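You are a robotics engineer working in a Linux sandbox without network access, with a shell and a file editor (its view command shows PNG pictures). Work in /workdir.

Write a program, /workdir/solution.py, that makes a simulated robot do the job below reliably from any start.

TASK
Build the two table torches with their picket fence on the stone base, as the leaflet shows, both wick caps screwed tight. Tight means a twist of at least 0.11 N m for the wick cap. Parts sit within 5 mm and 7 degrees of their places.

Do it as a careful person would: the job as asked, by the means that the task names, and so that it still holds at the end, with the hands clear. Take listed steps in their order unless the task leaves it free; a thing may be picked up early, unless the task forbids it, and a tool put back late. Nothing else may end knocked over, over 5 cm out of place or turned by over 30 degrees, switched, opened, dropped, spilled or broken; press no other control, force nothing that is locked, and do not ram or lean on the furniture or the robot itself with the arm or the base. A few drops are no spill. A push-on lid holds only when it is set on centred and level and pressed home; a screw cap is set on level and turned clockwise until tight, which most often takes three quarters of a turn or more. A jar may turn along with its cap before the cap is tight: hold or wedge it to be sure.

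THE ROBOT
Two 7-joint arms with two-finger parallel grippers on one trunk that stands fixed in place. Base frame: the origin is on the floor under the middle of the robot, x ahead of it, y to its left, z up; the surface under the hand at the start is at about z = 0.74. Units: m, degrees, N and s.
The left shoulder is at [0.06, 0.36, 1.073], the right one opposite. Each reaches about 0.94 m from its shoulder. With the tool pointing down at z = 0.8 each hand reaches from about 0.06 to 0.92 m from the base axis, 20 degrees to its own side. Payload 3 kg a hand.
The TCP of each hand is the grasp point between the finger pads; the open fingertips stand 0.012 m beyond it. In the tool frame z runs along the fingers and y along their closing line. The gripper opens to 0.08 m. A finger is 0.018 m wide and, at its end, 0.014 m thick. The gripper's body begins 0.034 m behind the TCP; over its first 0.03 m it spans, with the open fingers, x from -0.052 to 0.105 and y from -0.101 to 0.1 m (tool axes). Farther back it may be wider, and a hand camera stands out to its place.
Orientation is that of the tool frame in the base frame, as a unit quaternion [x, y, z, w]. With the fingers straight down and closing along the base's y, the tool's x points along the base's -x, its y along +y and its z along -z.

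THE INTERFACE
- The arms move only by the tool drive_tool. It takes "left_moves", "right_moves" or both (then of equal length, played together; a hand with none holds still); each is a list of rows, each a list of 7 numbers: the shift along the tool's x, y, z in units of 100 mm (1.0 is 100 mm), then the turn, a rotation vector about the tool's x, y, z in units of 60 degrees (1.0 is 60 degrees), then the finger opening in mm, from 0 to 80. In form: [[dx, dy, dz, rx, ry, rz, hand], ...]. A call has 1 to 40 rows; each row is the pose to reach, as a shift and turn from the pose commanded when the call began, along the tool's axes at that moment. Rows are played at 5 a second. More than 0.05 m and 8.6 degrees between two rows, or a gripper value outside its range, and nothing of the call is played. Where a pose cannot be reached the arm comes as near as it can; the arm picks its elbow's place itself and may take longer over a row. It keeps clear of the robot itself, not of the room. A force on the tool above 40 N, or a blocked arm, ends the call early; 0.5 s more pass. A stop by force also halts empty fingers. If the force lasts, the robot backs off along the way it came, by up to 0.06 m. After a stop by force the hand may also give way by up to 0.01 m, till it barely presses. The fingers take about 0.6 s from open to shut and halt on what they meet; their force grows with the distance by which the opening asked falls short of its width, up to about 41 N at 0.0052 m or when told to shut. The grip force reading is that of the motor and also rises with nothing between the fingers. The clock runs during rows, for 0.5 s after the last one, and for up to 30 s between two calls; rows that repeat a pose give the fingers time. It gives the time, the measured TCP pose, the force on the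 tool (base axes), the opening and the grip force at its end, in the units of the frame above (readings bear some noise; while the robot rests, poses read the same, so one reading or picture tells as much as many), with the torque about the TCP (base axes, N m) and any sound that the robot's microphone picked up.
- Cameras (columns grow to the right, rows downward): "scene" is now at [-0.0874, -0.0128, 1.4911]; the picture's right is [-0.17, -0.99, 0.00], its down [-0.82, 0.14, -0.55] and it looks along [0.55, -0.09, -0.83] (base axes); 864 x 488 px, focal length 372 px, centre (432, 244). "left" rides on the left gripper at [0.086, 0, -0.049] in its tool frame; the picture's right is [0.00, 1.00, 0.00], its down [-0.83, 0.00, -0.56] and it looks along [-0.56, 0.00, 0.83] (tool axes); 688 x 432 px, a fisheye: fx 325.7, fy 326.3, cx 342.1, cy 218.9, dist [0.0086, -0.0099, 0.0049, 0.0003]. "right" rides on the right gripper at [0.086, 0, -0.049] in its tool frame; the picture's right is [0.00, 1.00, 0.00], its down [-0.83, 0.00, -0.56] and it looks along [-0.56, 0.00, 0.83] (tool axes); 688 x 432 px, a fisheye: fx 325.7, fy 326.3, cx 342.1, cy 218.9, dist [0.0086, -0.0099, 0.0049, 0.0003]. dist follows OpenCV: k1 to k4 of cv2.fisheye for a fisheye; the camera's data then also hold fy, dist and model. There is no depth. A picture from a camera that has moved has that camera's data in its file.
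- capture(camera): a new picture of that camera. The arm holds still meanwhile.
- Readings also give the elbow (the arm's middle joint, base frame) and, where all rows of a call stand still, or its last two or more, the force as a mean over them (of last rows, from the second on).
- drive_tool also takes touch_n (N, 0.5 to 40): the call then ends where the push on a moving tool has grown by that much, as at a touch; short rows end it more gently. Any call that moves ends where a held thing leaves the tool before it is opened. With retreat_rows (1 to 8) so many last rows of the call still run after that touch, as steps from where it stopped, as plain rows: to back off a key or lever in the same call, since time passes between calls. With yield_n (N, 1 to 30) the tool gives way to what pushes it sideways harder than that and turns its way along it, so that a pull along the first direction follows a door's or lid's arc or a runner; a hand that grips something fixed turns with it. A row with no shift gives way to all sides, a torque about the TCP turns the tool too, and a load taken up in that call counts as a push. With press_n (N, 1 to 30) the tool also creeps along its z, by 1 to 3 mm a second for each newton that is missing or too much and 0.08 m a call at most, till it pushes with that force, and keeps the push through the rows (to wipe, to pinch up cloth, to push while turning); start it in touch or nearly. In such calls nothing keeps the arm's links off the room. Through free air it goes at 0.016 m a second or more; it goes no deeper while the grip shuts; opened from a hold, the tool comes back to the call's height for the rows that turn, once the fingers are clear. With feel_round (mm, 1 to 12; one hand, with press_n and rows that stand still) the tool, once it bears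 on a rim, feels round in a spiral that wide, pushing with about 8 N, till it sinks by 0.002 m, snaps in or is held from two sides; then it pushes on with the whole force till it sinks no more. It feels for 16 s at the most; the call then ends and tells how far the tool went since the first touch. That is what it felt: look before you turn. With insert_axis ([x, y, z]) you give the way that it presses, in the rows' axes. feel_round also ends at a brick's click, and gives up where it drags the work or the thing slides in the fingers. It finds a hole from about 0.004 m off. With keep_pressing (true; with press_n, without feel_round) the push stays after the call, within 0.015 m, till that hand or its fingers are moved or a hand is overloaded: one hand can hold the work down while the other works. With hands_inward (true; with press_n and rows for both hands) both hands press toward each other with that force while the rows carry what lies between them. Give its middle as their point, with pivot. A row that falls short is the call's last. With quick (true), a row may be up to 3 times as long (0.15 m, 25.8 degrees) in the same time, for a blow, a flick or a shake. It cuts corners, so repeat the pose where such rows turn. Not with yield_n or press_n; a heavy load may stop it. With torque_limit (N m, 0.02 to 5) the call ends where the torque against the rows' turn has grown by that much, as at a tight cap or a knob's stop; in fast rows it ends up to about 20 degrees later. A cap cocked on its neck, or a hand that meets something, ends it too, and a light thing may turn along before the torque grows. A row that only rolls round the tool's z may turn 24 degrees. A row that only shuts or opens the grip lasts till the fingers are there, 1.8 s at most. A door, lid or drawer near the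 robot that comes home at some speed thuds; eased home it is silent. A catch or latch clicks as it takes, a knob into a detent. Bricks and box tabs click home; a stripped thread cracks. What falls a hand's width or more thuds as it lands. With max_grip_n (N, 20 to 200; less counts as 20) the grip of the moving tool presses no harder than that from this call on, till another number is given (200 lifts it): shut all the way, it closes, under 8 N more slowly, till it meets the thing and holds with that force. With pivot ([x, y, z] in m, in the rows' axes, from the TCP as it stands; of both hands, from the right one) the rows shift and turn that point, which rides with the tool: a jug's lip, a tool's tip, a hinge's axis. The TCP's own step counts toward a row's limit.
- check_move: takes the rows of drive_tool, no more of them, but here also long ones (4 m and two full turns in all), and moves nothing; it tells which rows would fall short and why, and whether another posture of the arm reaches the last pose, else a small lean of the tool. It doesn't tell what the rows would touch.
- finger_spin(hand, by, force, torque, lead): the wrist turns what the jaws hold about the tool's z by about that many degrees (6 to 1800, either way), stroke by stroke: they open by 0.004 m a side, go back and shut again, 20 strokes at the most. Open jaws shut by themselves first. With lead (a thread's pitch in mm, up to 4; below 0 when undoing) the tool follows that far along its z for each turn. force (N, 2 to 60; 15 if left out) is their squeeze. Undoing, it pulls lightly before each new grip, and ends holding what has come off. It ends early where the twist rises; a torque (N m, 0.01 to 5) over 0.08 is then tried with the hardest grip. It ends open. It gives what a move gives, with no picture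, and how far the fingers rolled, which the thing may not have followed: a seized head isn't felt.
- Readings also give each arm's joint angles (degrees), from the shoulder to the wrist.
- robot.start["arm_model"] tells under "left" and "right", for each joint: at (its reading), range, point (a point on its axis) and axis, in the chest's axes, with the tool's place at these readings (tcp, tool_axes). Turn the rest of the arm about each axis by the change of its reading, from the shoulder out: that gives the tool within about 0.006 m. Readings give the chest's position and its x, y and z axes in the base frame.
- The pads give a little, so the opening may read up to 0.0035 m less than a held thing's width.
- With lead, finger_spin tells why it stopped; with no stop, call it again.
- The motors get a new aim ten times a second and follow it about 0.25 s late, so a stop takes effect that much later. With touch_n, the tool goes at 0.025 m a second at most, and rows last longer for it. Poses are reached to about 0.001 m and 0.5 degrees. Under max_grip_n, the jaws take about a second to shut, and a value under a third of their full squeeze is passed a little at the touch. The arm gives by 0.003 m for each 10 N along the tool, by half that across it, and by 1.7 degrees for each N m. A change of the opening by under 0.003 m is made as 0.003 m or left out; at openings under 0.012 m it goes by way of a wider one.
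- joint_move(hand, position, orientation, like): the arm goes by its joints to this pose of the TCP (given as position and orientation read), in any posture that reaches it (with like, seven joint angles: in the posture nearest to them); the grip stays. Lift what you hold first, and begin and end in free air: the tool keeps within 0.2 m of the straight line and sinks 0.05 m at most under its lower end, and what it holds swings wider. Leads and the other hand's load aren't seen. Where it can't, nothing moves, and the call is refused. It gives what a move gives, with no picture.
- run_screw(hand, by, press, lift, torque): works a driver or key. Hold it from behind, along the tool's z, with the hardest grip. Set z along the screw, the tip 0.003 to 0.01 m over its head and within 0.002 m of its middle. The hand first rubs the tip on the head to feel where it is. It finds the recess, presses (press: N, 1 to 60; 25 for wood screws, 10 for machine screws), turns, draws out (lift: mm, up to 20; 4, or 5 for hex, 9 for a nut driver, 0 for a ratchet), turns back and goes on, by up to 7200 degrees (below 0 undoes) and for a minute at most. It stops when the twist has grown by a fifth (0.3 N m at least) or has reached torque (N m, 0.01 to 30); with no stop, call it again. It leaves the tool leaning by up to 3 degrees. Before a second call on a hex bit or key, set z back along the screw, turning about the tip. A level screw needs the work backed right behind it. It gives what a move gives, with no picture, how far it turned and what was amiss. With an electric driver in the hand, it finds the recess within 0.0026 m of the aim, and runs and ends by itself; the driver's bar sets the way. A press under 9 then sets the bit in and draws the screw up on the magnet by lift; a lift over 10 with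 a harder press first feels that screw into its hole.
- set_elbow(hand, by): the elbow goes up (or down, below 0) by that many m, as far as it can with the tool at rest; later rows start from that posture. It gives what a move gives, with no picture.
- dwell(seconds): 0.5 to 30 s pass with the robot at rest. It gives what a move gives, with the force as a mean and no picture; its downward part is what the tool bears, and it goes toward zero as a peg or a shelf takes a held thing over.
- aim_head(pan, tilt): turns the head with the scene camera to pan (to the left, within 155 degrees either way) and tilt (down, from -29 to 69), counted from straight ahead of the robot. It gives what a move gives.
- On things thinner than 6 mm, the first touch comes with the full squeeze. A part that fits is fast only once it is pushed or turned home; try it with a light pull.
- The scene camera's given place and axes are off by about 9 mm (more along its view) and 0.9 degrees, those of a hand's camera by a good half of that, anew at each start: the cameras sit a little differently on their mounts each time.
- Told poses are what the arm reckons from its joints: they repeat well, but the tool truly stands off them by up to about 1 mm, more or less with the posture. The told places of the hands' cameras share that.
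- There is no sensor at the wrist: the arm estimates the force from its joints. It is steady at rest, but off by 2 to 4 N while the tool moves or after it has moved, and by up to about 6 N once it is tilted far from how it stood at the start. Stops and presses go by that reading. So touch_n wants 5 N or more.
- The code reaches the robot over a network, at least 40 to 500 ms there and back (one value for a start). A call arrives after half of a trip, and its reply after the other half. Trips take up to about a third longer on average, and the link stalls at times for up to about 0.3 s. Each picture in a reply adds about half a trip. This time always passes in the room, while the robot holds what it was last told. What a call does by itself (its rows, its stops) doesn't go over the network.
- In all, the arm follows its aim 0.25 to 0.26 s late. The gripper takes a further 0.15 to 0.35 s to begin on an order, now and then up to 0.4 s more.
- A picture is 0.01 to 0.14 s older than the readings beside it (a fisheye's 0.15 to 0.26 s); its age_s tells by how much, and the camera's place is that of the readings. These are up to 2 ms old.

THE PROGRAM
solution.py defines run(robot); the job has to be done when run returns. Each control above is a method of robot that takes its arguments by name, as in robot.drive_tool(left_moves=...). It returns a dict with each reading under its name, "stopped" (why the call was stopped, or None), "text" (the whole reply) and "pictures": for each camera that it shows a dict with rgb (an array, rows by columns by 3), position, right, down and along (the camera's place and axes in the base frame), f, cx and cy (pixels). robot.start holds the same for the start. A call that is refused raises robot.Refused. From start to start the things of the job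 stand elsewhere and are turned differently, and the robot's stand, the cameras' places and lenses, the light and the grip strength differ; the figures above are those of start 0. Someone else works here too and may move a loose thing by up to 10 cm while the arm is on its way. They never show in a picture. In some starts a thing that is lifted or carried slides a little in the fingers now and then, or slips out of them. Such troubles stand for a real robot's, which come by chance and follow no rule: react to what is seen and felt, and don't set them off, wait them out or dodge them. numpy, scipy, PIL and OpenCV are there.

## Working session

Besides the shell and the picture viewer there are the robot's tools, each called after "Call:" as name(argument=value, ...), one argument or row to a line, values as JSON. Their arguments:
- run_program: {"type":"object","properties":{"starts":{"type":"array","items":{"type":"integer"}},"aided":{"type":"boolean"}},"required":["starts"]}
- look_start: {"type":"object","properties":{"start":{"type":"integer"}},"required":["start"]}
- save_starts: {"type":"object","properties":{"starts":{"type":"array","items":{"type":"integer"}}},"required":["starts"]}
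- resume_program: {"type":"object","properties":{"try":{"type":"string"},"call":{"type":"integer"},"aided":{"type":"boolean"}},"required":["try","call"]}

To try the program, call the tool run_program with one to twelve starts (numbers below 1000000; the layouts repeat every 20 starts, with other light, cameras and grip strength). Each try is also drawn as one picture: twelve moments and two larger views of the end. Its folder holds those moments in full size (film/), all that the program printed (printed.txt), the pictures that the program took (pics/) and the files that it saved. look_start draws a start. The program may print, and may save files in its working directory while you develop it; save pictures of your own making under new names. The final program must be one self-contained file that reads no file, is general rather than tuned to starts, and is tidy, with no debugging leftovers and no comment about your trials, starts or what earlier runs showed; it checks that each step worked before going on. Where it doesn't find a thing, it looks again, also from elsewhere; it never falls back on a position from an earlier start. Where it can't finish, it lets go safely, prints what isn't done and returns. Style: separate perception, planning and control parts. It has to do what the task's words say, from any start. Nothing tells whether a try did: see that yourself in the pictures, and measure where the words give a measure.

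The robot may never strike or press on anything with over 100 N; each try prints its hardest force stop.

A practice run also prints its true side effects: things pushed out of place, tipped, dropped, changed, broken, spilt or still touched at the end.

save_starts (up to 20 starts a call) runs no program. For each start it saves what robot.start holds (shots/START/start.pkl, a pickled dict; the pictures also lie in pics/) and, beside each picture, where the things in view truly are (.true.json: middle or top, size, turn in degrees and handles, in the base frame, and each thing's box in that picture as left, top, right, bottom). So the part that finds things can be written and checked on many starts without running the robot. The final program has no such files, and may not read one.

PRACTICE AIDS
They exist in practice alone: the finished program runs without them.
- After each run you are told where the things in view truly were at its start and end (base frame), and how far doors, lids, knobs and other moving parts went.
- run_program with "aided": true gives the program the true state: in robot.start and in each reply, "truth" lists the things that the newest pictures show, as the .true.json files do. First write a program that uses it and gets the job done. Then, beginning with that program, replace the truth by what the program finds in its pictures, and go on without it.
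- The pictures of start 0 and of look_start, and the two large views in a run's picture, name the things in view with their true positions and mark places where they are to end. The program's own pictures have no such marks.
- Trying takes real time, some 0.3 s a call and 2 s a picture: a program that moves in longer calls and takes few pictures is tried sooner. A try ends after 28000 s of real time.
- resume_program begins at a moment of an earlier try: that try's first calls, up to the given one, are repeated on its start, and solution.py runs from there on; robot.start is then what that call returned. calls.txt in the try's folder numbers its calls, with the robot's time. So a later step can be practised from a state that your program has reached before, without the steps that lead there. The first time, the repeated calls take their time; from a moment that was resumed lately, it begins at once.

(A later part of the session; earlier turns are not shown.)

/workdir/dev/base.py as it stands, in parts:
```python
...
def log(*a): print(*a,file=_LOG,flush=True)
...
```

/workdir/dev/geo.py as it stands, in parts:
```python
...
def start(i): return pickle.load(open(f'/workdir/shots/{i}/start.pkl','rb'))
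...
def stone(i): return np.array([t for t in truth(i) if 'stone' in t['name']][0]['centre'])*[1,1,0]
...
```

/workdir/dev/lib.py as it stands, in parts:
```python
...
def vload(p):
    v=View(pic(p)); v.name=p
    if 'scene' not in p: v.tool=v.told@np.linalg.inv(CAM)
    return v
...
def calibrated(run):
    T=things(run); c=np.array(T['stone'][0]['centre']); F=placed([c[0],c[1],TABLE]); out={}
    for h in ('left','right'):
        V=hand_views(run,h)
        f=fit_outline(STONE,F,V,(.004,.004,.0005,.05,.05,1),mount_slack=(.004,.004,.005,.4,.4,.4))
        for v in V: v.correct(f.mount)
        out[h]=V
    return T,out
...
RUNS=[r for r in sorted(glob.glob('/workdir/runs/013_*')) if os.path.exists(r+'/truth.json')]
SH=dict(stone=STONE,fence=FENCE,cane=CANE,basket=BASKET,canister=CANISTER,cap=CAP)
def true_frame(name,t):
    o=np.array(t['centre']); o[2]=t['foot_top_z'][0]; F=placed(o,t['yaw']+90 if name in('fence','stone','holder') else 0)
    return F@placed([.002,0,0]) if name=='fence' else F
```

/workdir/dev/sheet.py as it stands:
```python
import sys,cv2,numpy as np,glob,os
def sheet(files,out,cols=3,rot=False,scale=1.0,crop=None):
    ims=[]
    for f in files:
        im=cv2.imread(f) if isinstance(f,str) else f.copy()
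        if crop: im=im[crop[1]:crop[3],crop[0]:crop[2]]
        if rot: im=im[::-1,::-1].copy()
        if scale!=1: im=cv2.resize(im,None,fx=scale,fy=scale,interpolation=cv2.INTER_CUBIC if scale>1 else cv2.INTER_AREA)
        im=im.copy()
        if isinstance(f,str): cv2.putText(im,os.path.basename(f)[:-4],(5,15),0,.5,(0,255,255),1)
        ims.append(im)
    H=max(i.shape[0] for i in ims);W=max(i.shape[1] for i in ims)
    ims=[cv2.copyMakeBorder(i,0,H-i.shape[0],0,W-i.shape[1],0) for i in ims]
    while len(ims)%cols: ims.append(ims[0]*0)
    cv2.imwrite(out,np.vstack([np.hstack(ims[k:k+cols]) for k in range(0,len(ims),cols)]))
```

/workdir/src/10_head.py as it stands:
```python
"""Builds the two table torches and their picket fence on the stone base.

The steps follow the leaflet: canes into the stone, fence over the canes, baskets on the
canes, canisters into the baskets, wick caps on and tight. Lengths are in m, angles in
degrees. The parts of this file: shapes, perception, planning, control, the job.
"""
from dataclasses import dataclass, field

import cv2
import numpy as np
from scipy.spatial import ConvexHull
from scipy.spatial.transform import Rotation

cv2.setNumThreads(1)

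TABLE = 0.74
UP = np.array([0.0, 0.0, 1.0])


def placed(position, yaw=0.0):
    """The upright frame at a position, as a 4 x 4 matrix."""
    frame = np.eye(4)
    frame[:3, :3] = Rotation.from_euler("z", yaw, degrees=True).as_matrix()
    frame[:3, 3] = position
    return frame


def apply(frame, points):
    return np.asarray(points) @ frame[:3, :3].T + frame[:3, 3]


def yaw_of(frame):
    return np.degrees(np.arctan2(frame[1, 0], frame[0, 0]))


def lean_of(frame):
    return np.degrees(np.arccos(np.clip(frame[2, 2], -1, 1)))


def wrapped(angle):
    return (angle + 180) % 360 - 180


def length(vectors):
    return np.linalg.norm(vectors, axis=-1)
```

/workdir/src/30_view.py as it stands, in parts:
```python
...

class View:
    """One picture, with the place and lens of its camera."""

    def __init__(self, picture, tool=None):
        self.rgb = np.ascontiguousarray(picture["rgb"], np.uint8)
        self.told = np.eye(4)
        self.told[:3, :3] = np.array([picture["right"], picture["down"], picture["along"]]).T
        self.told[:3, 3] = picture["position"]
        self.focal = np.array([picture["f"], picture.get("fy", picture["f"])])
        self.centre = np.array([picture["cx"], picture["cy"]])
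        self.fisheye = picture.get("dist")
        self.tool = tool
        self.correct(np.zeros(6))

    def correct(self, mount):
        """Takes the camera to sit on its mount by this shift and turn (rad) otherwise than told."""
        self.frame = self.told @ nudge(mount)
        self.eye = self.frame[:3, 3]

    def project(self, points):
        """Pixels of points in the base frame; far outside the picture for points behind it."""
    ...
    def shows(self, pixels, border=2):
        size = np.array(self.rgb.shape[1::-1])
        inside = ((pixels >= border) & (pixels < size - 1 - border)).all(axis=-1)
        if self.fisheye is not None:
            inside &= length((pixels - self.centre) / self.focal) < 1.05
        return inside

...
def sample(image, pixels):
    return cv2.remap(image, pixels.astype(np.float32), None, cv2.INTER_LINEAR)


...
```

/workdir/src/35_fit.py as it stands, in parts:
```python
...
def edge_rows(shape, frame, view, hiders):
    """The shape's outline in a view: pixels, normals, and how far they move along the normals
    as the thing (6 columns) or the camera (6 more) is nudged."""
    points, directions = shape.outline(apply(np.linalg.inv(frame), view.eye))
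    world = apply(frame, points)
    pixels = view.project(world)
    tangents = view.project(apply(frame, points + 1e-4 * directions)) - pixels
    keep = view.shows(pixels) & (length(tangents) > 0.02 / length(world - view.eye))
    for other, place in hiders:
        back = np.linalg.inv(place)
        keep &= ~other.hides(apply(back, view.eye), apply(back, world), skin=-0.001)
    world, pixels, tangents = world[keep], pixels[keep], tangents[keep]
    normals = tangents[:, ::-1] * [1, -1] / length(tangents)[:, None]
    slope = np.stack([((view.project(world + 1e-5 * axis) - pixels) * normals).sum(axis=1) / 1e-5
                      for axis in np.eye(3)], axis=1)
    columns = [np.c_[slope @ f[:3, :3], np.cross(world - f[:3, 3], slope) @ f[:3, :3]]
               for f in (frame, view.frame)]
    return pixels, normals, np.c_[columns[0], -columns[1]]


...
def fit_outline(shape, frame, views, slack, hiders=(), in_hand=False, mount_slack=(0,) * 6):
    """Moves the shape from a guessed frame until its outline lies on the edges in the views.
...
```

```bash
cd /workdir; for r in 008_start10 009_start10; do echo == $r; sed -n '/^def run/,$p' runs/$r/solution.py | grep -n -i -A9 "fence" | head -40; grep -n -i -B7 -A3 "fence" runs/$r/log.txt | cut -c1-220 | head -70; done
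```

```text
== 008_start10
16:    f=get('fence')[0]; yaw=f['yaw']; R=Rz(-90)@DOWN
17:    pick(L,'fence',f,Rz(yaw)@DOWN,30,0.809,0.97,(Rz(yaw)@[0,-0.0195,0])[:2])
18-    g=[st[0]-0.0195,st[1]]
19:    b.move(L,[*g,0.97],R); b.trim(L,[*g,0.963],R); b.tell('fence',L)
20:    b.move(L,[*g,0.83],step=0.005,touch_n=6,tag='touch'); b.tell('fence',L); b.grip(L,20,2); b.move(L,[*g,0.97])
21-    for t,h in zip(get('basket'),holes):
22-        pick(L,'basket',t,Rz(-45)@DOWN,75,0.81,0.99)
23-        b.move(L,[*h,0.99],DOWN);  b.move(L,[*h,0.965]); b.trim(L,[*h,0.965],DOWN)
24-        b.move(L,[*h,0.92],step=0.005,touch_n=6,tag='touch')
25-        b.grip(L,75,2); b.move(L,[*h,1.02]); b.tell('basket',L); b.move(L,[0.4,0.25,1.02])
26-    for t,h in zip(get('canister'),holes[::-1]):
27-        pick(Rr,'canister',t,DOWN,65,0.795,1.03)
28-        h=b.near('basket',h)['centre'][:2]
29-        b.move(Rr,[*h,1.03],DOWN); b.trim(Rr,[*h,1.015],DOWN); b.tell('canister',Rr)
30-   trim [([0.8, -0.4, 0.2], 0.22), ([-0.7, -0.3, 0.0], 0.34), ([-0.2, 0.1, 0.1], 0.34), ([-0.2, 0.6, 0.4], 0.33)]
31-[54.5]  l p=[0.3464 0.0488 0.8296] yaw=-83.1 z=[-0.004  0.001] F=[-2.0, -1.0, 2.0] Tz=0.1 w=0.0302 g=1.1
32-      ['stopped in row 2 (left hand): the force on the tool passed its limit at 40 N (the readings are from after the stop)']
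33-[56.0] grip l p=[0.3464 0.0488 0.8297] yaw=-83.0 z=[-0.006 -0.   ] F=[-2.0, -0.7, 1.0] Tz=0.13 w=0.0 g=19.3
34-[58.4]  l p=[0.3451 0.0481 0.9695] yaw=-83.0 z=[-0.007 -0.002] F=[0.0, 0.8, -1.0] Tz=-0.06 w=0.0 g=19.3
35-[60.6]  l p=[0.4801 0.0295 0.97  ] yaw=-89.8 z=[0.001 0.004] F=[-2.3, 1.5, 0.8] Tz=-0.09 w=0.0 g=18.8
36-   trim [([0.4, 0.5, -7.0], 0.3), ([-0.7, -0.5, -0.8], 0.28), ([-0.1, 0.3, 0.5], 0.28), ([0.2, 0.5, 0.2], 0.67)]
37:   TRUTH [('fence', [0.357, -0.013, 0.779], -87.0, 0)]
38-[70.5] touch l p=[0.481  0.0302 0.8302] yaw=-89.8 z=[-0.007  0.007] F=[-2.8, 0.1, 0.8] Tz=0.04 w=0.0 g=19.4
39:   TRUTH [('fence', [0.357, -0.013, 0.779], -87.0, 0)]
40-[72.3] grip l p=[0.4811 0.0302 0.8303] yaw=-89.7 z=[-0.007  0.004] F=[-2.8, 0.1, 0.7] Tz=0.04 w=0.0199 g=0.1
41-[73.8]  l p=[0.4793 0.0306 0.9701] yaw=-89.7 z=[-0.007  0.004] F=[-2.3, 0.4, -0.8] Tz=0.01 w=0.0199 g=0.1
42-[76.0]  l p=[0.4875 0.2118 0.95  ] yaw=-44.9 z=[ 0.002 -0.001] F=[-1.6, -1.2, 1.6] Tz=-0.07 w=0.075 g=0.0
== 009_start10
```

```bash
cd /workdir; for r in 003_start0 004_start0 005_start3 006_start3 007_start3; do echo == $r; ls runs/$r runs/$r/pics | tr '\n' ' ' | cut -c1-900; echo; cat runs/$r/log.txt runs/$r/printed.txt 2>/dev/null| grep -n -i -B4 -A2 "fence" | cut -c1-200 | tail -28; done
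```

```text
== 003_start0
runs/003_start0: calls.txt film film.png pics printed.txt solution.py  runs/003_start0/pics: 000_left.json 000_left.png 000_right.json 000_right.png 000_scene.json 000_scene.png 003_right.json 003_right.png 

1-dict_keys(['stopped', 'text', 'clock', 'left_position', 'left_orientation', 'left_wrist_force', 'left_wrist_torque', 'left_width', 'left_gripper_force', 'left_joint angles', 'left_elbow', 'right_pos
2:[{'name': 'small picket fence', 'centre': [0.316, 0.067, 0.779], 'size': [0.19, 0.043, 0.078], 'yaw': -76.0, 'tilt': 0, 'foot_top_z': [0.74, 0.818]}, {'name': 'bamboo cane', 'centre': [0.398, 0.288,
3-[1.4]  right p=[0.5003, -0.2596, 1.0492] q=[0.0, 1.0, 0.001, 0.002] F=[0.0, 0.1, -1.4] T=[-0.02, -0.07, -0.19] w=0.08 g=0.1 j=[7.4, -15.2, 5.2, 138.7, 1.7, 56.3, 11.6] stop=None
4-      ["right joints allow a turn about the tool's z of: [110.0, -230.0]"]
== 004_start0
runs/004_start0: calls.txt film film.png log.txt pics printed.txt solution.py  runs/004_start0/pics: 000_left.json 000_left.png 000_right.json 000_right.png 000_scene.json 000_scene.png 003_right.json 003_right.png 006_right.json 006_right.png 008_right.json 008_right.png 010_right.json 010_right.png 013_right.json 013_right.png 015_right.json 015_right.png 019_right.json 019_right.png 021_right.json 021_right.png 023_right.json 023_right.png 027_right.json 027_right.png 029_right.json 029_right.png 031_right.json 031_right.png 037_left.json 037_left.png 042_left.json 042_left.png 047_left.json 047_left.png 052_left.json 052_left.png 057_left.json 057_left.png 062_left.json 062_left.png 067_left.json 067_left.png 071_left.json 071_left.png 076_left.json 076_left.png 081_left.json 081_left.png 086_left.json 086_left.png 091_left.json 091_left.png 

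1:[{'name': 'small picket fence', 'centre': [0.316, 0.067, 0.779], 'size': [0.19, 0.043, 0.078], 'yaw': -76.0, 'tilt': 0, 'foot_top_z': [0.74, 0.818]}, {'name': 'bamboo cane', 'centre': [0.398, 0.288,
2-[1.4]  right p=[0.4995, -0.2598, 1.0491] q=[0.0, 1.0, 0.001, 0.002] F=[0.2, 0.4, -1.2] T=[-0.05, -0.05, -0.19] w=0.08 g=0.1 j=[7.4, -15.3, 5.2, 138.8, 1.7, 56.3, 11.5] stop=None
3-[3.5]  right p=[0.6435, -0.17, 0.9974] q=[0.001, 0.952, 0.0, 0.305] F=[1.9, 0.1, -0.2] T=[-0.35, 0.08, -0.16] w=0.08 g=0.1 j=[7.7, 8.4, 7.0, 129.8, -52.7, 11.7, 63.6] stop=None
== 005_start3
runs/005_start3: calls.txt film film.png log.txt pics printed.txt solution.py  runs/005_start3/pics: 000_left.json 000_left.png 000_right.json 000_right.png 000_scene.json 000_scene.png 003_left.json 003_left.png 005_left.json 005_left.png 010_left.json 010_left.png 014_left.json 014_left.png 015_scene.json 015_scene.png 017_left.json 017_left.png 020_left.json 020_left.png 022_left.json 022_left.png 024_left.json 024_left.png 029_left.json 029_left.png 032_left.json 032_left.png 034_left.json 034_left.png 039_left.json 039_left.png 042_left.json 042_left.png 043_scene.json 043_scene.png 045_left.json 045_left.png 048_left.json 048_left.png 050_left.json 050_left.png 052_left.json 052_left.png 057_left.json 057_left.png 060_left.json 060_left.png 062_left.json 062_left.png 064_left.json 064_left.png 066_left.json 066_left.png 069_left.json 069_left.png 074_left.json 074_left.png 075_scen

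50-[87.8]  l p=[0.3978 0.0001 0.9704] yaw=84.3 z=[ 0.003 -0.   ] F=[1.2, 1.4, 0.0] Tz=0.02 w=0.04 g=0.1
51-[89.2]  l p=[ 0.397  -0.0015  0.8591] yaw=84.0 z=[ 0.003 -0.   ] F=[0.0, 0.5, 0.0] Tz=0.28 w=0.04 g=0.1
52-[90.5]  l p=[ 0.3975 -0.0003  0.8001] yaw=84.0 z=[0.001 0.001] F=[0.0, 1.8, 0.6] Tz=-0.1 w=0.04 g=0.2
53-[92.1] grip l p=[ 0.3975 -0.0012  0.8012] yaw=84.0 z=[-0.003  0.   ] F=[0.0, 2.3, 1.8] Tz=0.02 w=0.0081 g=35.7
54:   TRUTH [('fence', [0.382, 0.001, 0.779], 84.0, 1)]
55-[93.4]  l p=[ 0.3973 -0.0003  0.85  ] yaw=84.0 z=[ 0.001 -0.001] F=[0.6, 0.6, -1.3] Tz=-0.08 w=0.0081 g=36.1
56:   TRUTH [('fence', [0.382, 0.002, 0.828], 84.0, 2)]
57-[94.9]  l p=[ 0.3975 -0.001   0.9699] yaw=84.1 z=[ 0.001 -0.001] F=[-0.1, 2.1, -1.6] Tz=0.06 w=0.0081 g=36.0
58-[97.7]  l p=[ 0.3971 -0.0012  0.9694] yaw=0.1 z=[-0.002  0.002] F=[-0.8, 0.7, -1.9] Tz=0.05 w=0.0081 g=36.2
59-[100.8]  l p=[ 0.3972 -0.0008  0.9699] yaw=-90.0 z=[ 0.001 -0.004] F=[-1.1, 0.3, -1.1] Tz=0.06 w=0.0081 g=35.7
60:   TRUTH [('fence', [0.415, -0.002, 0.947], -90.0, 2)]
61:   TRUTH [('fence', [0.415, -0.002, 0.947], -90.0, 2)]
62-[102.2]  l p=[ 0.481  -0.0201  0.9691] yaw=-89.8 z=[ 0.001 -0.001] F=[-0.2, 1.5, -1.1] Tz=-0.06 w=0.0081 g=36.0
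63:   TRUTH [('fence', [0.499, -0.021, 0.947], -90.0, 2)]
64:   TRUTH [('fence', [0.498, -0.021, 0.947], -90.0, 2)]
== 006_start3
runs/006_start3: calls.txt film film.png log.txt pics printed.txt solution.py  runs/006_start3/pics: 080_left.json 080_left.png 082_left.json 082_left.png 085_right.json 085_right.png 087_right.json 087_right.png 088_scene.json 088_scene.png 092_left.json 092_left.png 093_scene.json 093_scene.png 095_left.json 095_left.png 097_scene.json 097_scene.png 100_left.json 100_left.png 102_left.json 102_left.png 105_left.json 105_left.png 107_left.json 107_left.png 110_left.json 110_left.png 113_left.json 113_left.png 115_left.json 115_left.png 117_left.json 117_left.png 119_left.json 119_left.png 120_scene.json 120_scene.png 124_left.json 124_left.png 128_left.json 128_left.png 130_left.json 130_left.png 132_left.json 132_left.png 134_left.json 134_left.png 138_left.json 138_left.png 140_left.json 140_left.png 142_left.json 142_left.png 144_left.json 144_left.png 147_left.json 147_left.png 148_

1-[103.0]  l p=[ 0.482  -0.02    0.9553] yaw=-90.3 z=[ 0.001 -0.004] F=[-0.7, 2.0, -1.2] Tz=0.02 w=0.0081 g=36.4
2:   TRUTH [('fence', [0.5, -0.021, 0.933], -90.0, 2)]
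3-[105.3] touch l p=[ 0.4821 -0.0195  0.9204] yaw=-90.4 z=[-0.    -0.003] F=[0.2, 1.5, 0.5] Tz=0.04 w=0.0081 g=36.2
4:   TRUTH [('fence', [0.5, -0.02, 0.898], -90.0, 2)]
5-[107.8]  r p=[ 0.4    -0.3001  0.97  ] yaw=70.0 z=[ 0.003 -0.   ] F=[0.4, 0.1, 0.5] Tz=-0.1 w=0.08 g=0.2
6-[109.3]  r p=[ 0.4499 -0.2499  0.9704] yaw=79.8 z=[0.085 0.489] F=[0.1, -1.6, 0.0] Tz=-0.26 w=0.08 g=0.1
7-[112.4]  r p=[ 0.4498 -0.3006  0.9991] yaw=-0.2 z=[0.004 0.006] F=[-1.1, -0.3, -0.4] Tz=-0.29 w=0.08 g=0.1
8-[116.8] touch l p=[ 0.4821 -0.02    0.8382] yaw=-90.3 z=[ 0.001 -0.001] F=[-1.7, 1.9, -0.4] Tz=-0.07 w=0.0081 g=35.5
9-      ["stopped in row 19 (left hand): the force on the tool changed by as much as was asked; the commanded pose now lies on the row's line, as far along as the tool got"]
10:   TRUTH [('fence', [0.5, -0.021, 0.816], -90.0, 2)]
11-   TRUTH [('cane', [0.502, 0.05, 0.818], -34.0, 2), ('cane', [0.501, -0.09, 0.818], -34.0, 1), ('holder', [0.517, 0.216, 0.755], -71.0, 0)]
12-[118.5] grip l p=[ 0.4821 -0.0189  0.838 ] yaw=-90.3 z=[ 0.001 -0.001] F=[-0.6, 1.5, -1.3] Tz=0.01 w=0.02 g=0.0
13:   TRUTH [('fence', [0.498, -0.02, 0.815], -90.0, 0)]
14-[120.1]  l p=[ 0.4823 -0.0193  0.9692] yaw=-90.3 z=[ 0.001 -0.001] F=[-0.3, 1.4, -1.6] Tz=-0.1 w=0.02 g=0.1
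15:   TRUTH [('fence', [0.498, -0.02, 0.815], -90.0, 0)]
16-[122.0]  l p=[0.396  0.1801 0.9694] yaw=-45.0 z=[ 0.006 -0.002] F=[1.2, 1.3, -0.7] Tz=0.17 w=0.075 g=0.0
17-[123.2]  l p=[0.3957 0.1814 0.8807] yaw=-45.2 z=[0.003 0.003] F=[0.6, 2.0, -0.1] Tz=0.09 w=0.075 g=0.1
== 007_start3
runs/007_start3: calls.txt film film.png log.txt pics printed.txt solution.py  runs/007_start3/pics: 157_scene.json 157_scene.png 159_right.json 159_right.png 161_right.json 161_right.png 165_right.json 165_right.png 168_right.json 168_right.png 170_right.json 170_right.png 173_right.json 173_right.png 174_scene.json 174_scene.png 176_scene.json 176_scene.png 178_right.json 178_right.png 180_right.json 180_right.png 184_right.json 184_right.png 187_right.json 187_right.png 189_right.json 189_right.png 192_right.json 192_right.png 193_scene.json 193_scene.png 196_right.json 196_right.png 199_right.json 199_right.png 203_right.json 203_right.png 205_right.json 205_right.png 207_right.json 207_right.png 209_right.json 209_right.png 212_right.json 212_right.png 
```

```bash
cd /workdir
python3 - <<'EOF'
import re
p='src/30_view.py'; s=open(p).read()
s=s.replace('''class View:
    """One picture, with the place and lens of its camera."""

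    def __init__(self, picture, tool=None):''','''# Bounds on log(R/G), log(G/B) and log(G), each counted from the table's own colour.
COLOURS = {
    "table": ((-0.15, 0.06), (-0.07, 0.09), (-1.6, 1.0)),
    "sand": ((0.22, 0.38), (-0.02, 0.17), (-0.85, 1.0)),
    "white": ((0.07, 0.28), (-0.24, -0.02), (-0.65, 1.2)),
    "bamboo": ((0.27, 0.50), (0.18, 0.60), (-1.0, 0.6)),
    "wicker": ((0.25, 0.53), (-0.08, 0.42), (-3.5, -0.35)),
    "black": ((0.05, 0.30), (-0.28, -0.04), (-2.5, -0.7)),
    "copper": ((0.36, 0.85), (0.05, 0.70), (-1.3, 0.7)),
    "orange": ((0.90, 2.00), (-0.05, 0.70), (-1.8, 0.4)),
}
BIT = {name: 1 << i for i, name in enumerate(COLOURS)}
FINGER_ROW = 305


class View:
    """One picture, with the place and lens of its camera."""

    def __init__(self, picture, tool=None, hiders=()):''')
s=s.replace('''        self.tool = tool
        self.correct(np.zeros(6))
''','''        self.tool, self.hiders = tool, list(hiders)
        self.correct(np.zeros(6))

    @cached_property
    def colours(self):
        """For each pixel, the bits of the colours that it may have."""
        red, green, blue = cv2.split(np.log(cv2.GaussianBlur(self.rgb.astype(np.float32), (0, 0), 1) + 6))
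        tones = cv2.merge([red - green, green - blue, green])
        table = (tones[..., 0] < -0.12) & (tones[..., 1] > 0.06)
        if table.any():
            tones -= np.median(tones[table], axis=0)
        return sum(cv2.inRange(tones, *np.transpose(bounds)) & BIT[name] for name, bounds in COLOURS.items())

    def colours_at(self, points):
        """The colour bits at the points, and which of the points are in clear view."""
        pixels = self.project(points)
        shown = self.shows(pixels)
        if self.tool is not None:
            shown &= pixels[..., 1] < FINGER_ROW
        spots = np.rint(pixels * shown[..., None]).astype(int)
        return self.colours[spots[..., 1], spots[..., 0]] * shown, shown
''')
open(p,'w').write(s)
p='src/35_fit.py'; s=open(p).read()
s=s.replace("for other, place in hiders:","for other, place in [*hiders, *view.hiders]:")
open(p,'w').write(s)
p='src/10_head.py'; s=open(p).read()
s=s.replace("from dataclasses import dataclass, field\n","from dataclasses import dataclass\nfrom functools import cached_property\n")
open(p,'w').write(s)
EOF
cat > src/40_search.py <<'EOF'
CELL = 0.005
LEVEL = 0.01


class Volume:
    """What colours the views show for each cell of a box of space over the table."""

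    def __init__(self, views, middle, reach, height):
        xs, ys = (np.arange(c - r, c + r, CELL, dtype=np.float32) for c, r in zip(middle, reach))
        self.ground = np.stack(np.meshgrid(xs, ys, indexing="ij"), axis=-1)
        self.heights = np.arange(LEVEL / 2, height, LEVEL)
        self.bits = np.zeros((len(views), len(self.heights), len(xs), len(ys)), np.uint8)
        self.seen = np.zeros(self.bits.shape[1:], np.uint8)
        for k, height in enumerate(self.heights):
            points = np.dstack([self.ground, np.full(self.seen[k].shape, TABLE + height, np.float32)])
            for i, view in enumerate(views):
                self.bits[i, k], shown = view.colours_at(points)
                self.seen[k] += shown

    def count(self, colour):
        return (self.bits & BIT[colour] > 0).sum(axis=0, dtype=np.uint8)

    def share(self, colour):
        return self.count(colour) / np.maximum(self.seen, 1).astype(np.float32)

    def matches(self, shape, yaws, foot=0.0, count=4):
        """The frames at which the shape is most filled with its colour and least lies in it."""
        own = self.share(shape.colour)
        filled = own - self.share("table")
        radius = length(shape.corners[:, :2]).max()
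        steps = np.arange(-(half := int(radius / CELL) + 4), half + 1) * CELL
        levels = np.flatnonzero(self.heights < foot + shape.height + 0.015)
        z, x, y = np.meshgrid(self.heights[levels] - foot, steps, steps, indexing="ij")
        distance = shape.distance(np.c_[x.ravel(), y.ravel(), z.ravel()]).reshape(x.shape)
        inside = np.clip(0.5 - distance / CELL, 0, 1)
        around = 1.0 * (distance > 0.005) * (distance < 0.016)
        scores = np.zeros((len(yaws), *self.ground.shape[:2]), np.float32)
        for score, yaw in zip(scores, yaws):
            turn = cv2.getRotationMatrix2D((half, half), float(yaw), 1)
            for weights, cells in ((inside / inside.sum(), filled), (-around / around.sum(), own)):
                for k in levels:
                    kernel = cv2.warpAffine(weights[k], turn, weights[k].shape)
                    score += cv2.filter2D(cells[k], -1, kernel, borderType=cv2.BORDER_CONSTANT)
        found = []
        for _ in range(count):
            i, *cell = np.unravel_index(scores.argmax(), scores.shape)
            place = self.ground[tuple(cell)]
            found.append((float(scores.max()), placed([*place, TABLE + foot], yaws[i])))
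            alike = np.abs(wrapped(np.asarray(yaws) - yaws[i])) < 45
            scores[alike[:, None, None] & (length(self.ground - place) < min(radius + 0.01, 0.04))] = -1
        return found
EOF
cat > dev/t_search.py <<'EOF'
from lib import *
from geo import start,truth,stone
if 'scene' in sys.argv:
  for i in range(20):
    v=View(start(i)['pictures']['scene']); t=time.time()
    m=Volume([v],(.62,0),(.35,.35),.06).matches(STONE,np.arange(-40,41,10),count=2)
    f=fit_outline(STONE,m[0][1],[v],(.008,.008,0,0,0,5))
    print(i,[round(s,2) for s,_ in m],(m[0][1][:3,3]-stone(i))[:2],yaw_of(m[0][1]).round(),(f.frame[:3,3]-stone(i))[:2],yaw_of(f.frame).round(1),round(f.support,2),round(time.time()-t,2))
else:
  for r in RUNS:
    T,Vs=calibrated(r); V=Vs['left']+Vs['right']; c=T['stone'][0]['centre']; t=time.time()
    vol=Volume(V,(c[0]+.02,c[1]),(.26,.6),.17); print(r,round(time.time()-t,2))
    for n in ('fence','cane','basket','canister','cap'):
        t=time.time(); m=vol.matches(SH[n],np.arange(-180,180,7.5) if n=='fence' else [0],.006*(n=='cane'),4); o=[]
        for s,F in m:
            tr=min((true_frame(n,x) for x in T[n]),key=lambda G:length(G[:2,3]-F[:2,3])); 
            f=fit_outline(SH[n],F,V,(.004,.004,0,0,0,4*(n=='fence')))
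            o.append('%.2f d%3.0f/%3.0f s%.2f'%(s,1000*length(tr[:2,3]-F[:2,3]),1000*length(tr[:2,3]-f.frame[:2,3]),f.support)+(' y%4.0f'%wrapped(yaw_of(f.frame)-yaw_of(tr)) if n=='fence' else ''))
        print('  %8s'%n,' | '.join(o),round(time.time()-t,2))
EOF
cd dev; python3 t_search.py scene; python3 t_search.py
```

```text
0 [0.53, 0.19] [0.015 0.005] 0.0 [0.0076 0.0026] -0.0 0.98 0.33
1 [0.51, 0.19] [-0.005 -0.005] 0.0 [-0.008 -0.007] 0.4 1.0 0.33
2 [0.5, 0.23] [ 0.01 -0.01] 0.0 [ 0.003  -0.0095] 0.6 0.98 0.3
3 [0.53, 0.19] [-0.01 -0.  ] 0.0 [-0.0169  0.0047] -0.8 0.75 0.4
4 [0.51, 0.25] [-0.    -0.005] 0.0 [-0.0041 -0.0043] -1.2 1.0 0.31
5 [0.51, 0.2] [0.01  0.005] 0.0 [0.007  0.0074] -1.4 1.0 0.33
6 [0.52, 0.21] [ 0.01  -0.005] 0.0 [ 0.0044 -0.0036] -0.4 0.72 0.25
7 [0.51, 0.18] [0.01  0.005] 0.0 [0.0064 0.0044] -1.0 1.0 0.23
8 [0.52, 0.19] [0.025 0.02 ] 0.0 [0.0164 0.0189] -0.3 1.0 0.32
9 [0.48, 0.17] [0.005 0.015] 0.0 [-0.0002  0.0159] -0.5 1.0 0.32
10 [0.51, 0.2] [0.005 0.015] 0.0 [-0.0064  0.0109] 0.2 1.0 0.31
11 [0.5, 0.17] [0.005 0.01 ] 0.0 [-0.0069  0.0092] 0.1 1.0 0.24
12 [0.49, 0.21] [0.01  0.015] 0.0 [-0.0001  0.011 ] -0.1 0.98 0.37
13 [0.5, 0.19] [0.025 0.01 ] 0.0 [0.018  0.0105] -0.6 0.96 0.3
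14 [0.53, 0.19] [-0.03 -0.01] 0.0 [-0.0337 -0.0084] -0.5 0.72 0.32
15 [0.53, 0.24] [-0.01  0.02] 0.0 [-0.0177  0.0172] -0.0 0.71 0.31
16 [0.51, 0.2] [ 0.03 -0.  ] 0.0 [ 0.0203 -0.0018] 0.3 0.98 0.31
17 [0.47, 0.2] [ 0.02 -0.01] 0.0 [ 0.0135 -0.006 ] 0.5 0.82 0.3
18 [0.16, 0.12] [-0.01 -0.01] 0.0 [ 0.0092 -0.0111] 0.1 0.82 0.29
19 [0.52, 0.19] [-0.01   0.005] 0.0 [-0.0164  0.0058] -0.5 1.0 0.31
/workdir/runs/013_start0 0.6
     fence 0.39 d737/731 s0.19 y  76 | 0.38 d690/690 s0.21 y  76 | 0.37 d704/704 s0.21 y  76 | 0.36 d680/681 s0.20 y  76 4.0
      cane 0.44 d  1/  1 s0.66 | 0.44 d  4/  0 s0.59 | 0.10 d213/220 s0.28 | 0.06 d264/266 s0.20 0.6
    basket 0.56 d  1/  1 s0.72 | 0.54 d  1/  0 s0.79 | 0.32 d197/195 s0.13 | 0.19 d186/191 s0.19 1.09
  canister 0.59 d799/800 s0.17 | 0.59 d263/259 s0.19 | 0.52 d863/865 s0.10 | 0.45 d  3/  2 s0.79 0.55
       cap 0.61 d  3/  1 s0.80 | 0.58 d  1/  2 s0.80 | 0.27 d633/634 s0.35 | 0.25 d698/697 s0.44 0.97
/workdir/runs/013_start17 0.64
     fence 0.38 d491/493 s0.22 y -79 | 0.38 d519/522 s0.22 y -79 | 0.37 d544/543 s0.23 y -79 | 0.36 d473/475 s0.21 y -79 3.98
      cane 0.50 d  3/  3 s0.56 | 0.48 d  3/  0 s0.58 | 0.10 d176/180 s0.26 | 0.10 d 35/ 44 s0.56 1.18
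    basket 0.51 d  3/  0 s0.74 | 0.46 d  0/  1 s0.75 | 0.38 d217/213 s0.18 | 0.21 d225/226 s0.18 1.29
  canister 0.58 d876/876 s0.25 | 0.57 d200/202 s0.14 | 0.52 d937/939 s0.17 | 0.51 d  4/  1 s0.93 0.47
       cap 0.61 d  4/  2 s0.95 | 0.58 d  5/  3 s0.81 | 0.34 d459/462 s0.39 | 0.31 d509/510 s0.51 0.92
/workdir/runs/013_start18 0.67
     fence 0.36 d  3/  1 s0.69 y   0 | 0.36 d636/634 s0.23 y  99 | 0.35 d621/619 s0.23 y  99 | 0.35 d353/355 s0.17 y   8 4.38
      cane 0.54 d  3/  1 s0.67 | 0.54 d  0/  1 s0.79 | 0.13 d193/195 s0.33 | 0.10 d 32/ 21 s0.46 0.62
    basket 0.55 d  4/  1 s0.70 | 0.53 d  1/  1 s0.79 | 0.34 d379/381 s0.15 | 0.18 d351/352 s0.17 1.15
  canister 0.61 d221/220 s0.12 | 0.60 d754/754 s0.14 | 0.52 d819/821 s0.13 | 0.36 d674/677 s0.21 0.76
       cap 0.58 d  2/  1 s0.82 | 0.55 d  2/  1 s0.78 | 0.38 d421/421 s0.33 | 0.32 d483/480 s0.46 0.95
/workdir/runs/013_start4 0.68
     fence 0.41 d498/499 s0.22 y-100 | 0.40 d520/521 s0.22 y-100 | 0.40 d548/546 s0.21 y-100 | 0.38 d381/380 s0.36 y  -4 4.5
      cane 0.49 d  5/  3 s0.60 | 0.45 d  3/  2 s0.66 | 0.09 d258/261 s0.20 | 0.08 d189/188 s0.29 1.14
    basket 0.60 d  3/  1 s0.68 | 0.52 d  3/  2 s0.67 | 0.34 d304/302 s0.13 | 0.20 d 84/ 81 s0.32 1.1
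  canister 0.61 d374/371 s0.17 | 0.56 d645/646 s0.17 | 0.56 d354/357 s0.11 | 0.51 d591/596 s0.19 0.4
       cap 0.56 d  1/  1 s0.79 | 0.55 d  3/  1 s0.72 | 0.27 d479/479 s0.29 | 0.27 d545/545 s0.41 0.69
/workdir/runs/013_start5 0.66
     fence 0.36 d657/658 s0.19 y  82 | 0.35 d619/621 s0.19 y  83 | 0.34 d593/594 s0.20 y  83 | 0.34 d606/607 s0.20 y  83 4.21
      cane 0.50 d  1/  1 s0.55 | 0.48 d  3/  2 s0.58 | 0.15 d139/140 s0.26 | 0.13 d168/171 s0.30 0.95
    basket 0.56 d  1/  2 s0.71 | 0.54 d  3/  1 s0.73 | 0.31 d248/239 s0.18 | 0.31 d790/796 s0.24 1.18
  canister 0.61 d335/333 s0.13 | 0.57 d774/776 s0.21 | 0.55 d841/843 s0.15 | 0.43 d  4/  2 s0.79 0.88
       cap 0.61 d  1/  1 s0.82 | 0.53 d  1/  2 s0.75 | 0.33 d312/316 s0.34 | 0.33 d344/339 s0.29 0.95
/workdir/runs/013_start7 0.66
     fence 0.39 d679/675 s0.23 y  96 | 0.38 d632/634 s0.24 y  96 | 0.37 d651/653 s0.24 y  96 | 0.36 d610/613 s0.24 y  96 4.05
      cane 0.47 d  3/  1 s0.59 | 0.47 d  4/  2 s0.61 | 0.14 d216/223 s0.27 | 0.08 d130/129 s0.34 1.08
    basket 0.58 d  1/  1 s0.66 | 0.54 d  3/  1 s0.76 | 0.32 d358/356 s0.14 | 0.23 d796/792 s0.32 1.1
  canister 0.62 d367/368 s0.19 | 0.61 d777/776 s0.11 | 0.53 d839/840 s0.15 | 0.51 d342/338 s0.15 0.75
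       cap 0.52 d  3/  1 s0.87 | 0.50 d  1/  1 s0.86 | 0.34 d173/165 s0.36 | 0.24 d228/222 s0.44 0.73
/workdir/runs/013_start9 0.61
     fence 0.41 d556/556 s0.24 y 115 | 0.40 d523/526 s0.25 y 115 | 0.39 d502/505 s0.25 y 115 | 0.36 d484/487 s0.24 y 115 3.86
      cane 0.51 d  2/  1 s0.74 | 0.45 d  3/  1 s0.73 | 0.11 d229/234 s0.30 | 0.09 d125/117 s0.33 0.71
    basket 0.59 d  2/  2 s0.76 | 0.51 d  4/  1 s0.73 | 0.35 d240/241 s0.14 | 0.20 d808/812 s0.20 0.86
  canister 0.59 d834/836 s0.20 | 0.58 d770/770 s0.17 | 0.56 d  2/  4 s0.73 | 0.55 d235/230 s0.16 1.12
       cap 0.59 d  2/  2 s0.80 | 0.49 d  1/  3 s0.69 | 0.24 d257/257 s0.37 | 0.23 d198/195 s0.38 1.11
```

```bash
cd /workdir/dev; cat > t_cls.py <<'EOF'
from lib import *
from geo import start,truth,stone
PAL=dict(table=(0,90,0),sand=(140,200,230),white=(255,255,255),wicker=(30,70,130),bamboo=(0,255,255),black=(255,0,0),copper=(255,0,255),orange=(0,100,255))
def cls(v):
    im=np.zeros_like(v.rgb)
    for n,c in PAL.items(): im[v.colours&BIT[n]>0]=c
    return im
if __name__=='__main__':
    ims=[]
    for i in (18,14,10):
        v=View(start(i)['pictures']['scene']); ims+=[v.rgb[:432,80:768,::-1],cls(v)[:432,80:768]]
        print(v.rgb[tuple(v.project(stone(i)+[0,0,.776])[::-1].astype(int))])
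    for p in ('runs/013_start18/pics/','runs/013_start9/pics/'):
        v=vload(sorted(glob.glob('/workdir/'+p+'*right.png'))[4]); ims+=[v.rgb[::-1,::-1,::-1],cls(v)[::-1,::-1]]
    sheet(ims,'../view/a.png',cols=2,scale=.8)
EOF
python3 t_cls.py
```

```text
[254 249 202]
[205 191 150]
[252 226 172]
```

View /workdir/view/a.png

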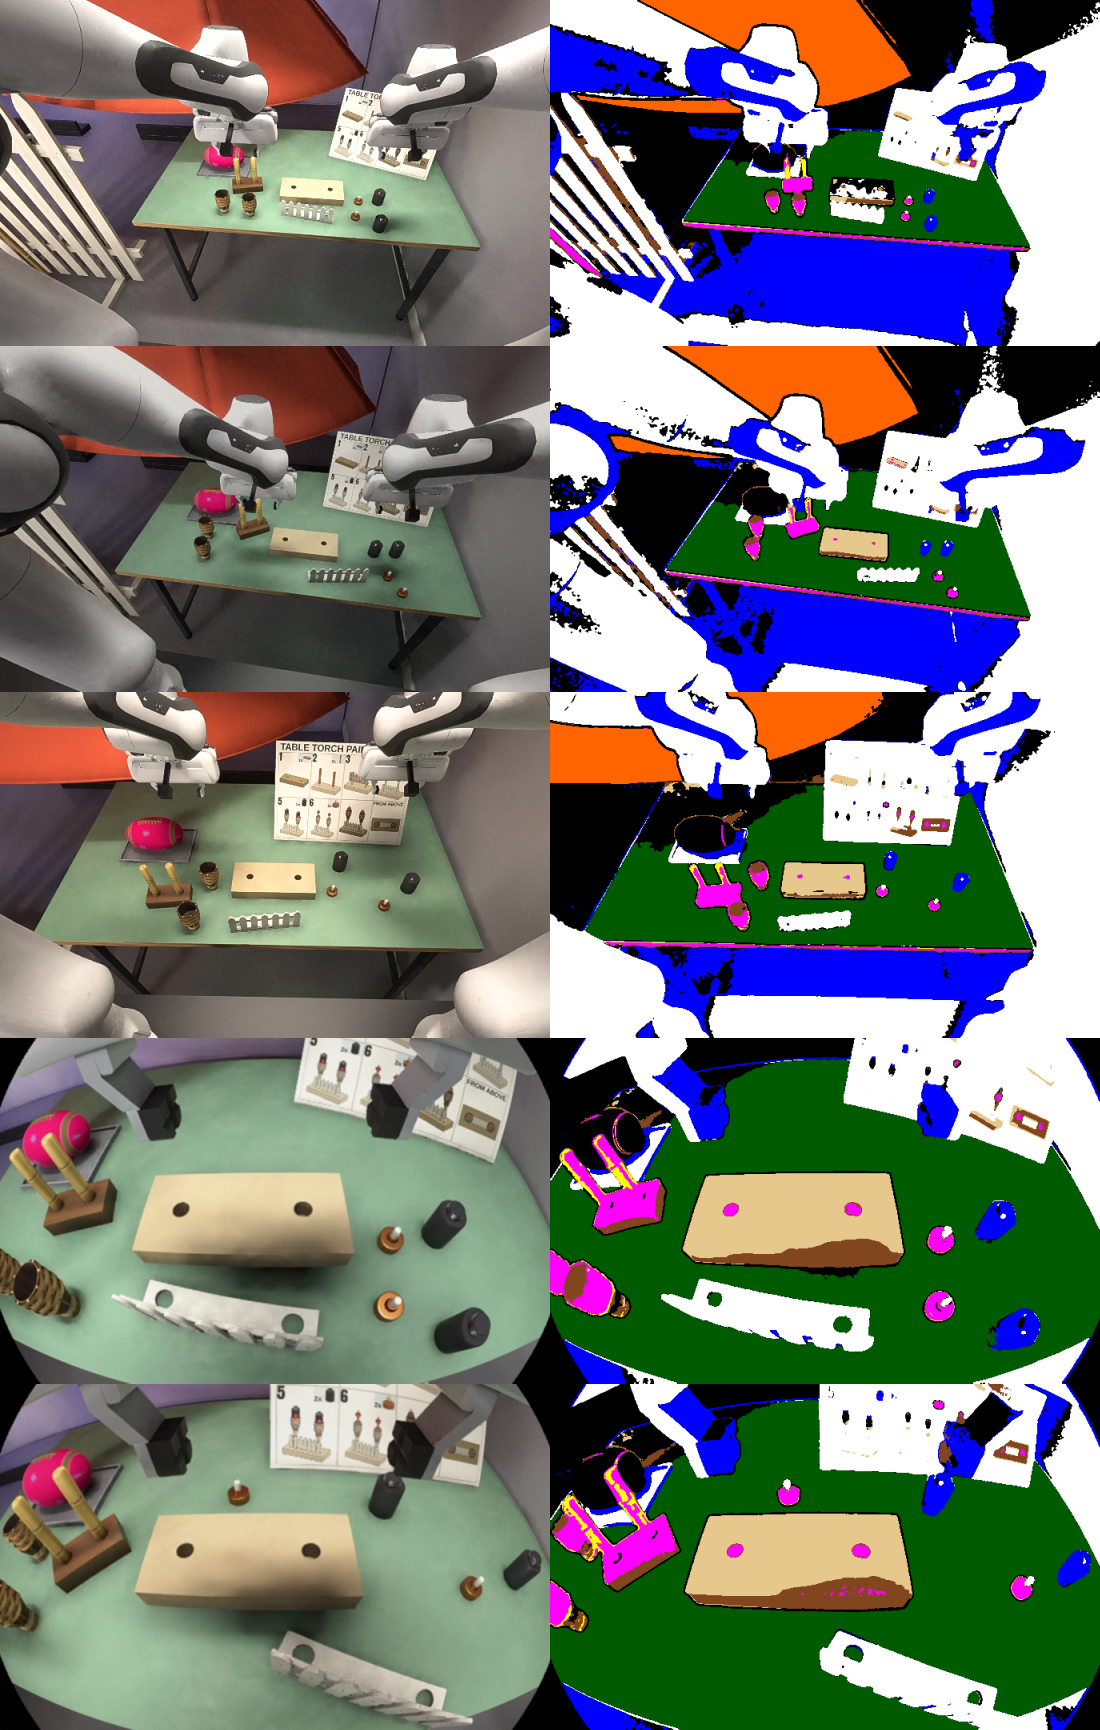

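```bash
cd /workdir/dev; cat > t_tint.py <<'EOF'
from lib import *
from geo import start,truth,stone
def tones(v):
    red, green, blue = cv2.split(np.log(cv2.GaussianBlur(v.rgb.astype(np.float32), (0, 0), 1) + 6))
    t = cv2.merge([red - green, green - blue, green]); m=(t[..., 0] < -0.12) & (t[..., 1] > 0.06)
    return t-np.median(t[m],axis=0)
P=np.array([(.0,.45),(.05,.55),(.12,.55),(.12,.22),(.2,.2),(.3,.2),(.3,.4),(.4,.1),(.2,.1)])
for r in RUNS:
    T,Vs=calibrated(r); c=T['stone'][0]['centre']
    for v in Vs['left'][:2]:
        px=v.project(np.c_[P+c[:2],np.full(len(P),TABLE)]); print(r[-7:],' | '.join('%5.2f %5.2f %5.2f'%tuple(x) for x in sample(tones(v),px[None])[0]))
EOF
python3 t_tint.py
```

```text
_start0 -0.00 -0.00  0.05 | -0.00  0.00 -0.06 |  0.01  0.01 -0.12 |  0.43  0.31 -0.53 |  0.39 -0.02 -1.46 |  0.02  0.00 -0.08 |  0.70 -0.05 -0.45 | -0.00  0.02 -0.17 | -0.01  0.00  0.05
_start0 -0.01  0.02 -0.21 |  0.00  0.00  0.00 |  0.01  0.01 -0.02 |  0.46  0.29 -0.55 |  0.00  0.00  0.10 |  0.01  0.01  0.01 |  0.16  0.04 -0.76 | -0.02  0.02 -0.07 | -0.01  0.00  0.14
start17 -0.01  0.01  0.05 |  0.01  0.01 -0.05 |  0.03  0.00 -0.09 |  0.37  0.33  0.22 |  0.01  0.01  0.01 |  0.02  0.01 -0.09 |  0.65 -0.02 -0.44 |  0.02  0.01 -0.16 |  0.40  0.31 -0.53
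start17 -0.00  0.02 -0.19 |  0.00  0.00  0.00 |  0.00  0.00  0.00 | -0.02  0.01  0.13 | -0.00  0.01  0.09 |  0.02  0.00 -0.04 |  0.15  0.03 -0.57 |  0.01  0.01 -0.09 |  0.43  0.22 -0.20
start18 -0.01 -0.00  0.07 |  0.02 -0.00 -0.02 |  0.02  0.01 -0.07 |  0.00 -0.00  0.04 |  0.01  0.00  0.03 |  0.02  0.01 -0.09 |  0.87 -0.18 -0.56 |  0.00  0.03 -0.17 | -0.01  0.00  0.02
start18 -0.01  0.01 -0.11 |  0.00  0.00  0.00 |  0.01  0.01 -0.01 | -0.00 -0.01  0.15 | -0.00 -0.00  0.12 |  0.01  0.01  0.01 |  0.13  0.03 -0.53 |  0.07 -0.05 -0.01 | -0.01 -0.00  0.11
_start4 -0.01  0.00  0.07 |  0.01  0.00 -0.01 |  0.03  0.00 -0.07 |  0.01 -0.00  0.05 |  0.01  0.00  0.01 |  0.02  0.01 -0.13 |  0.82 -0.15 -0.53 |  0.15 -0.06 -0.80 | -0.01  0.01 -0.04
_start4  0.00  0.01 -0.12 |  0.00  0.00  0.00 |  0.02  0.00  0.01 | -0.00 -0.00  0.14 | -0.01  0.00  0.11 |  0.02  0.01 -0.03 |  0.14  0.02 -0.52 |  0.01  0.02 -0.10 | -0.01  0.01  0.06
_start5 -0.01  0.01  0.01 |  0.01  0.01 -0.05 |  0.02  0.01 -0.09 |  0.53  0.19 -0.51 |  0.08  0.05 -0.04 |  0.02  0.01 -0.07 |  0.90 -0.23 -0.56 |  0.01  0.02 -0.15 | -0.00  0.02  0.03
_start5 -0.01  0.02 -0.27 |  0.00  0.00  0.00 |  0.00  0.00  0.00 |  0.47  0.13 -0.73 | -0.00  0.01  0.02 |  0.01  0.02 -0.04 |  0.14  0.04 -0.69 | -0.01  0.03 -0.11 |  0.07  0.05  0.07
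_start7 -0.01  0.00  0.03 |  0.00  0.00 -0.09 |  0.01  0.01 -0.14 |  0.36  0.35 -0.01 |  0.00  0.00  0.01 |  0.02  0.01 -0.10 |  0.85 -0.18 -0.60 |  0.00  0.03 -0.20 | -0.01 -0.00  0.05
_start7 -0.01  0.03 -0.21 |  0.00  0.00  0.00 |  0.01  0.01 -0.07 | -0.01 -0.00  0.13 | -0.00  0.00  0.06 |  0.01  0.02 -0.06 |  0.15  0.05 -0.81 | -0.01  0.04 -0.15 | -0.01 -0.00  0.09
_start9 -0.00  0.00  0.06 |  0.00  0.00 -0.05 |  0.02  0.01 -0.08 |  0.38  0.37 -0.04 |  0.00  0.01  0.01 |  0.02  0.01 -0.09 |  0.81 -0.15 -0.50 |  0.01  0.02 -0.17 | -0.01  0.01  0.02
_start9 -0.00  0.01 -0.18 |  0.00  0.00  0.00 |  0.00  0.00  0.00 |  0.01 -0.01  0.14 |  0.00  0.01  0.05 |  0.02  0.01 -0.04 |  0.13  0.03 -0.63 |  0.01  0.01 -0.13 | -0.01  0.01  0.06
```

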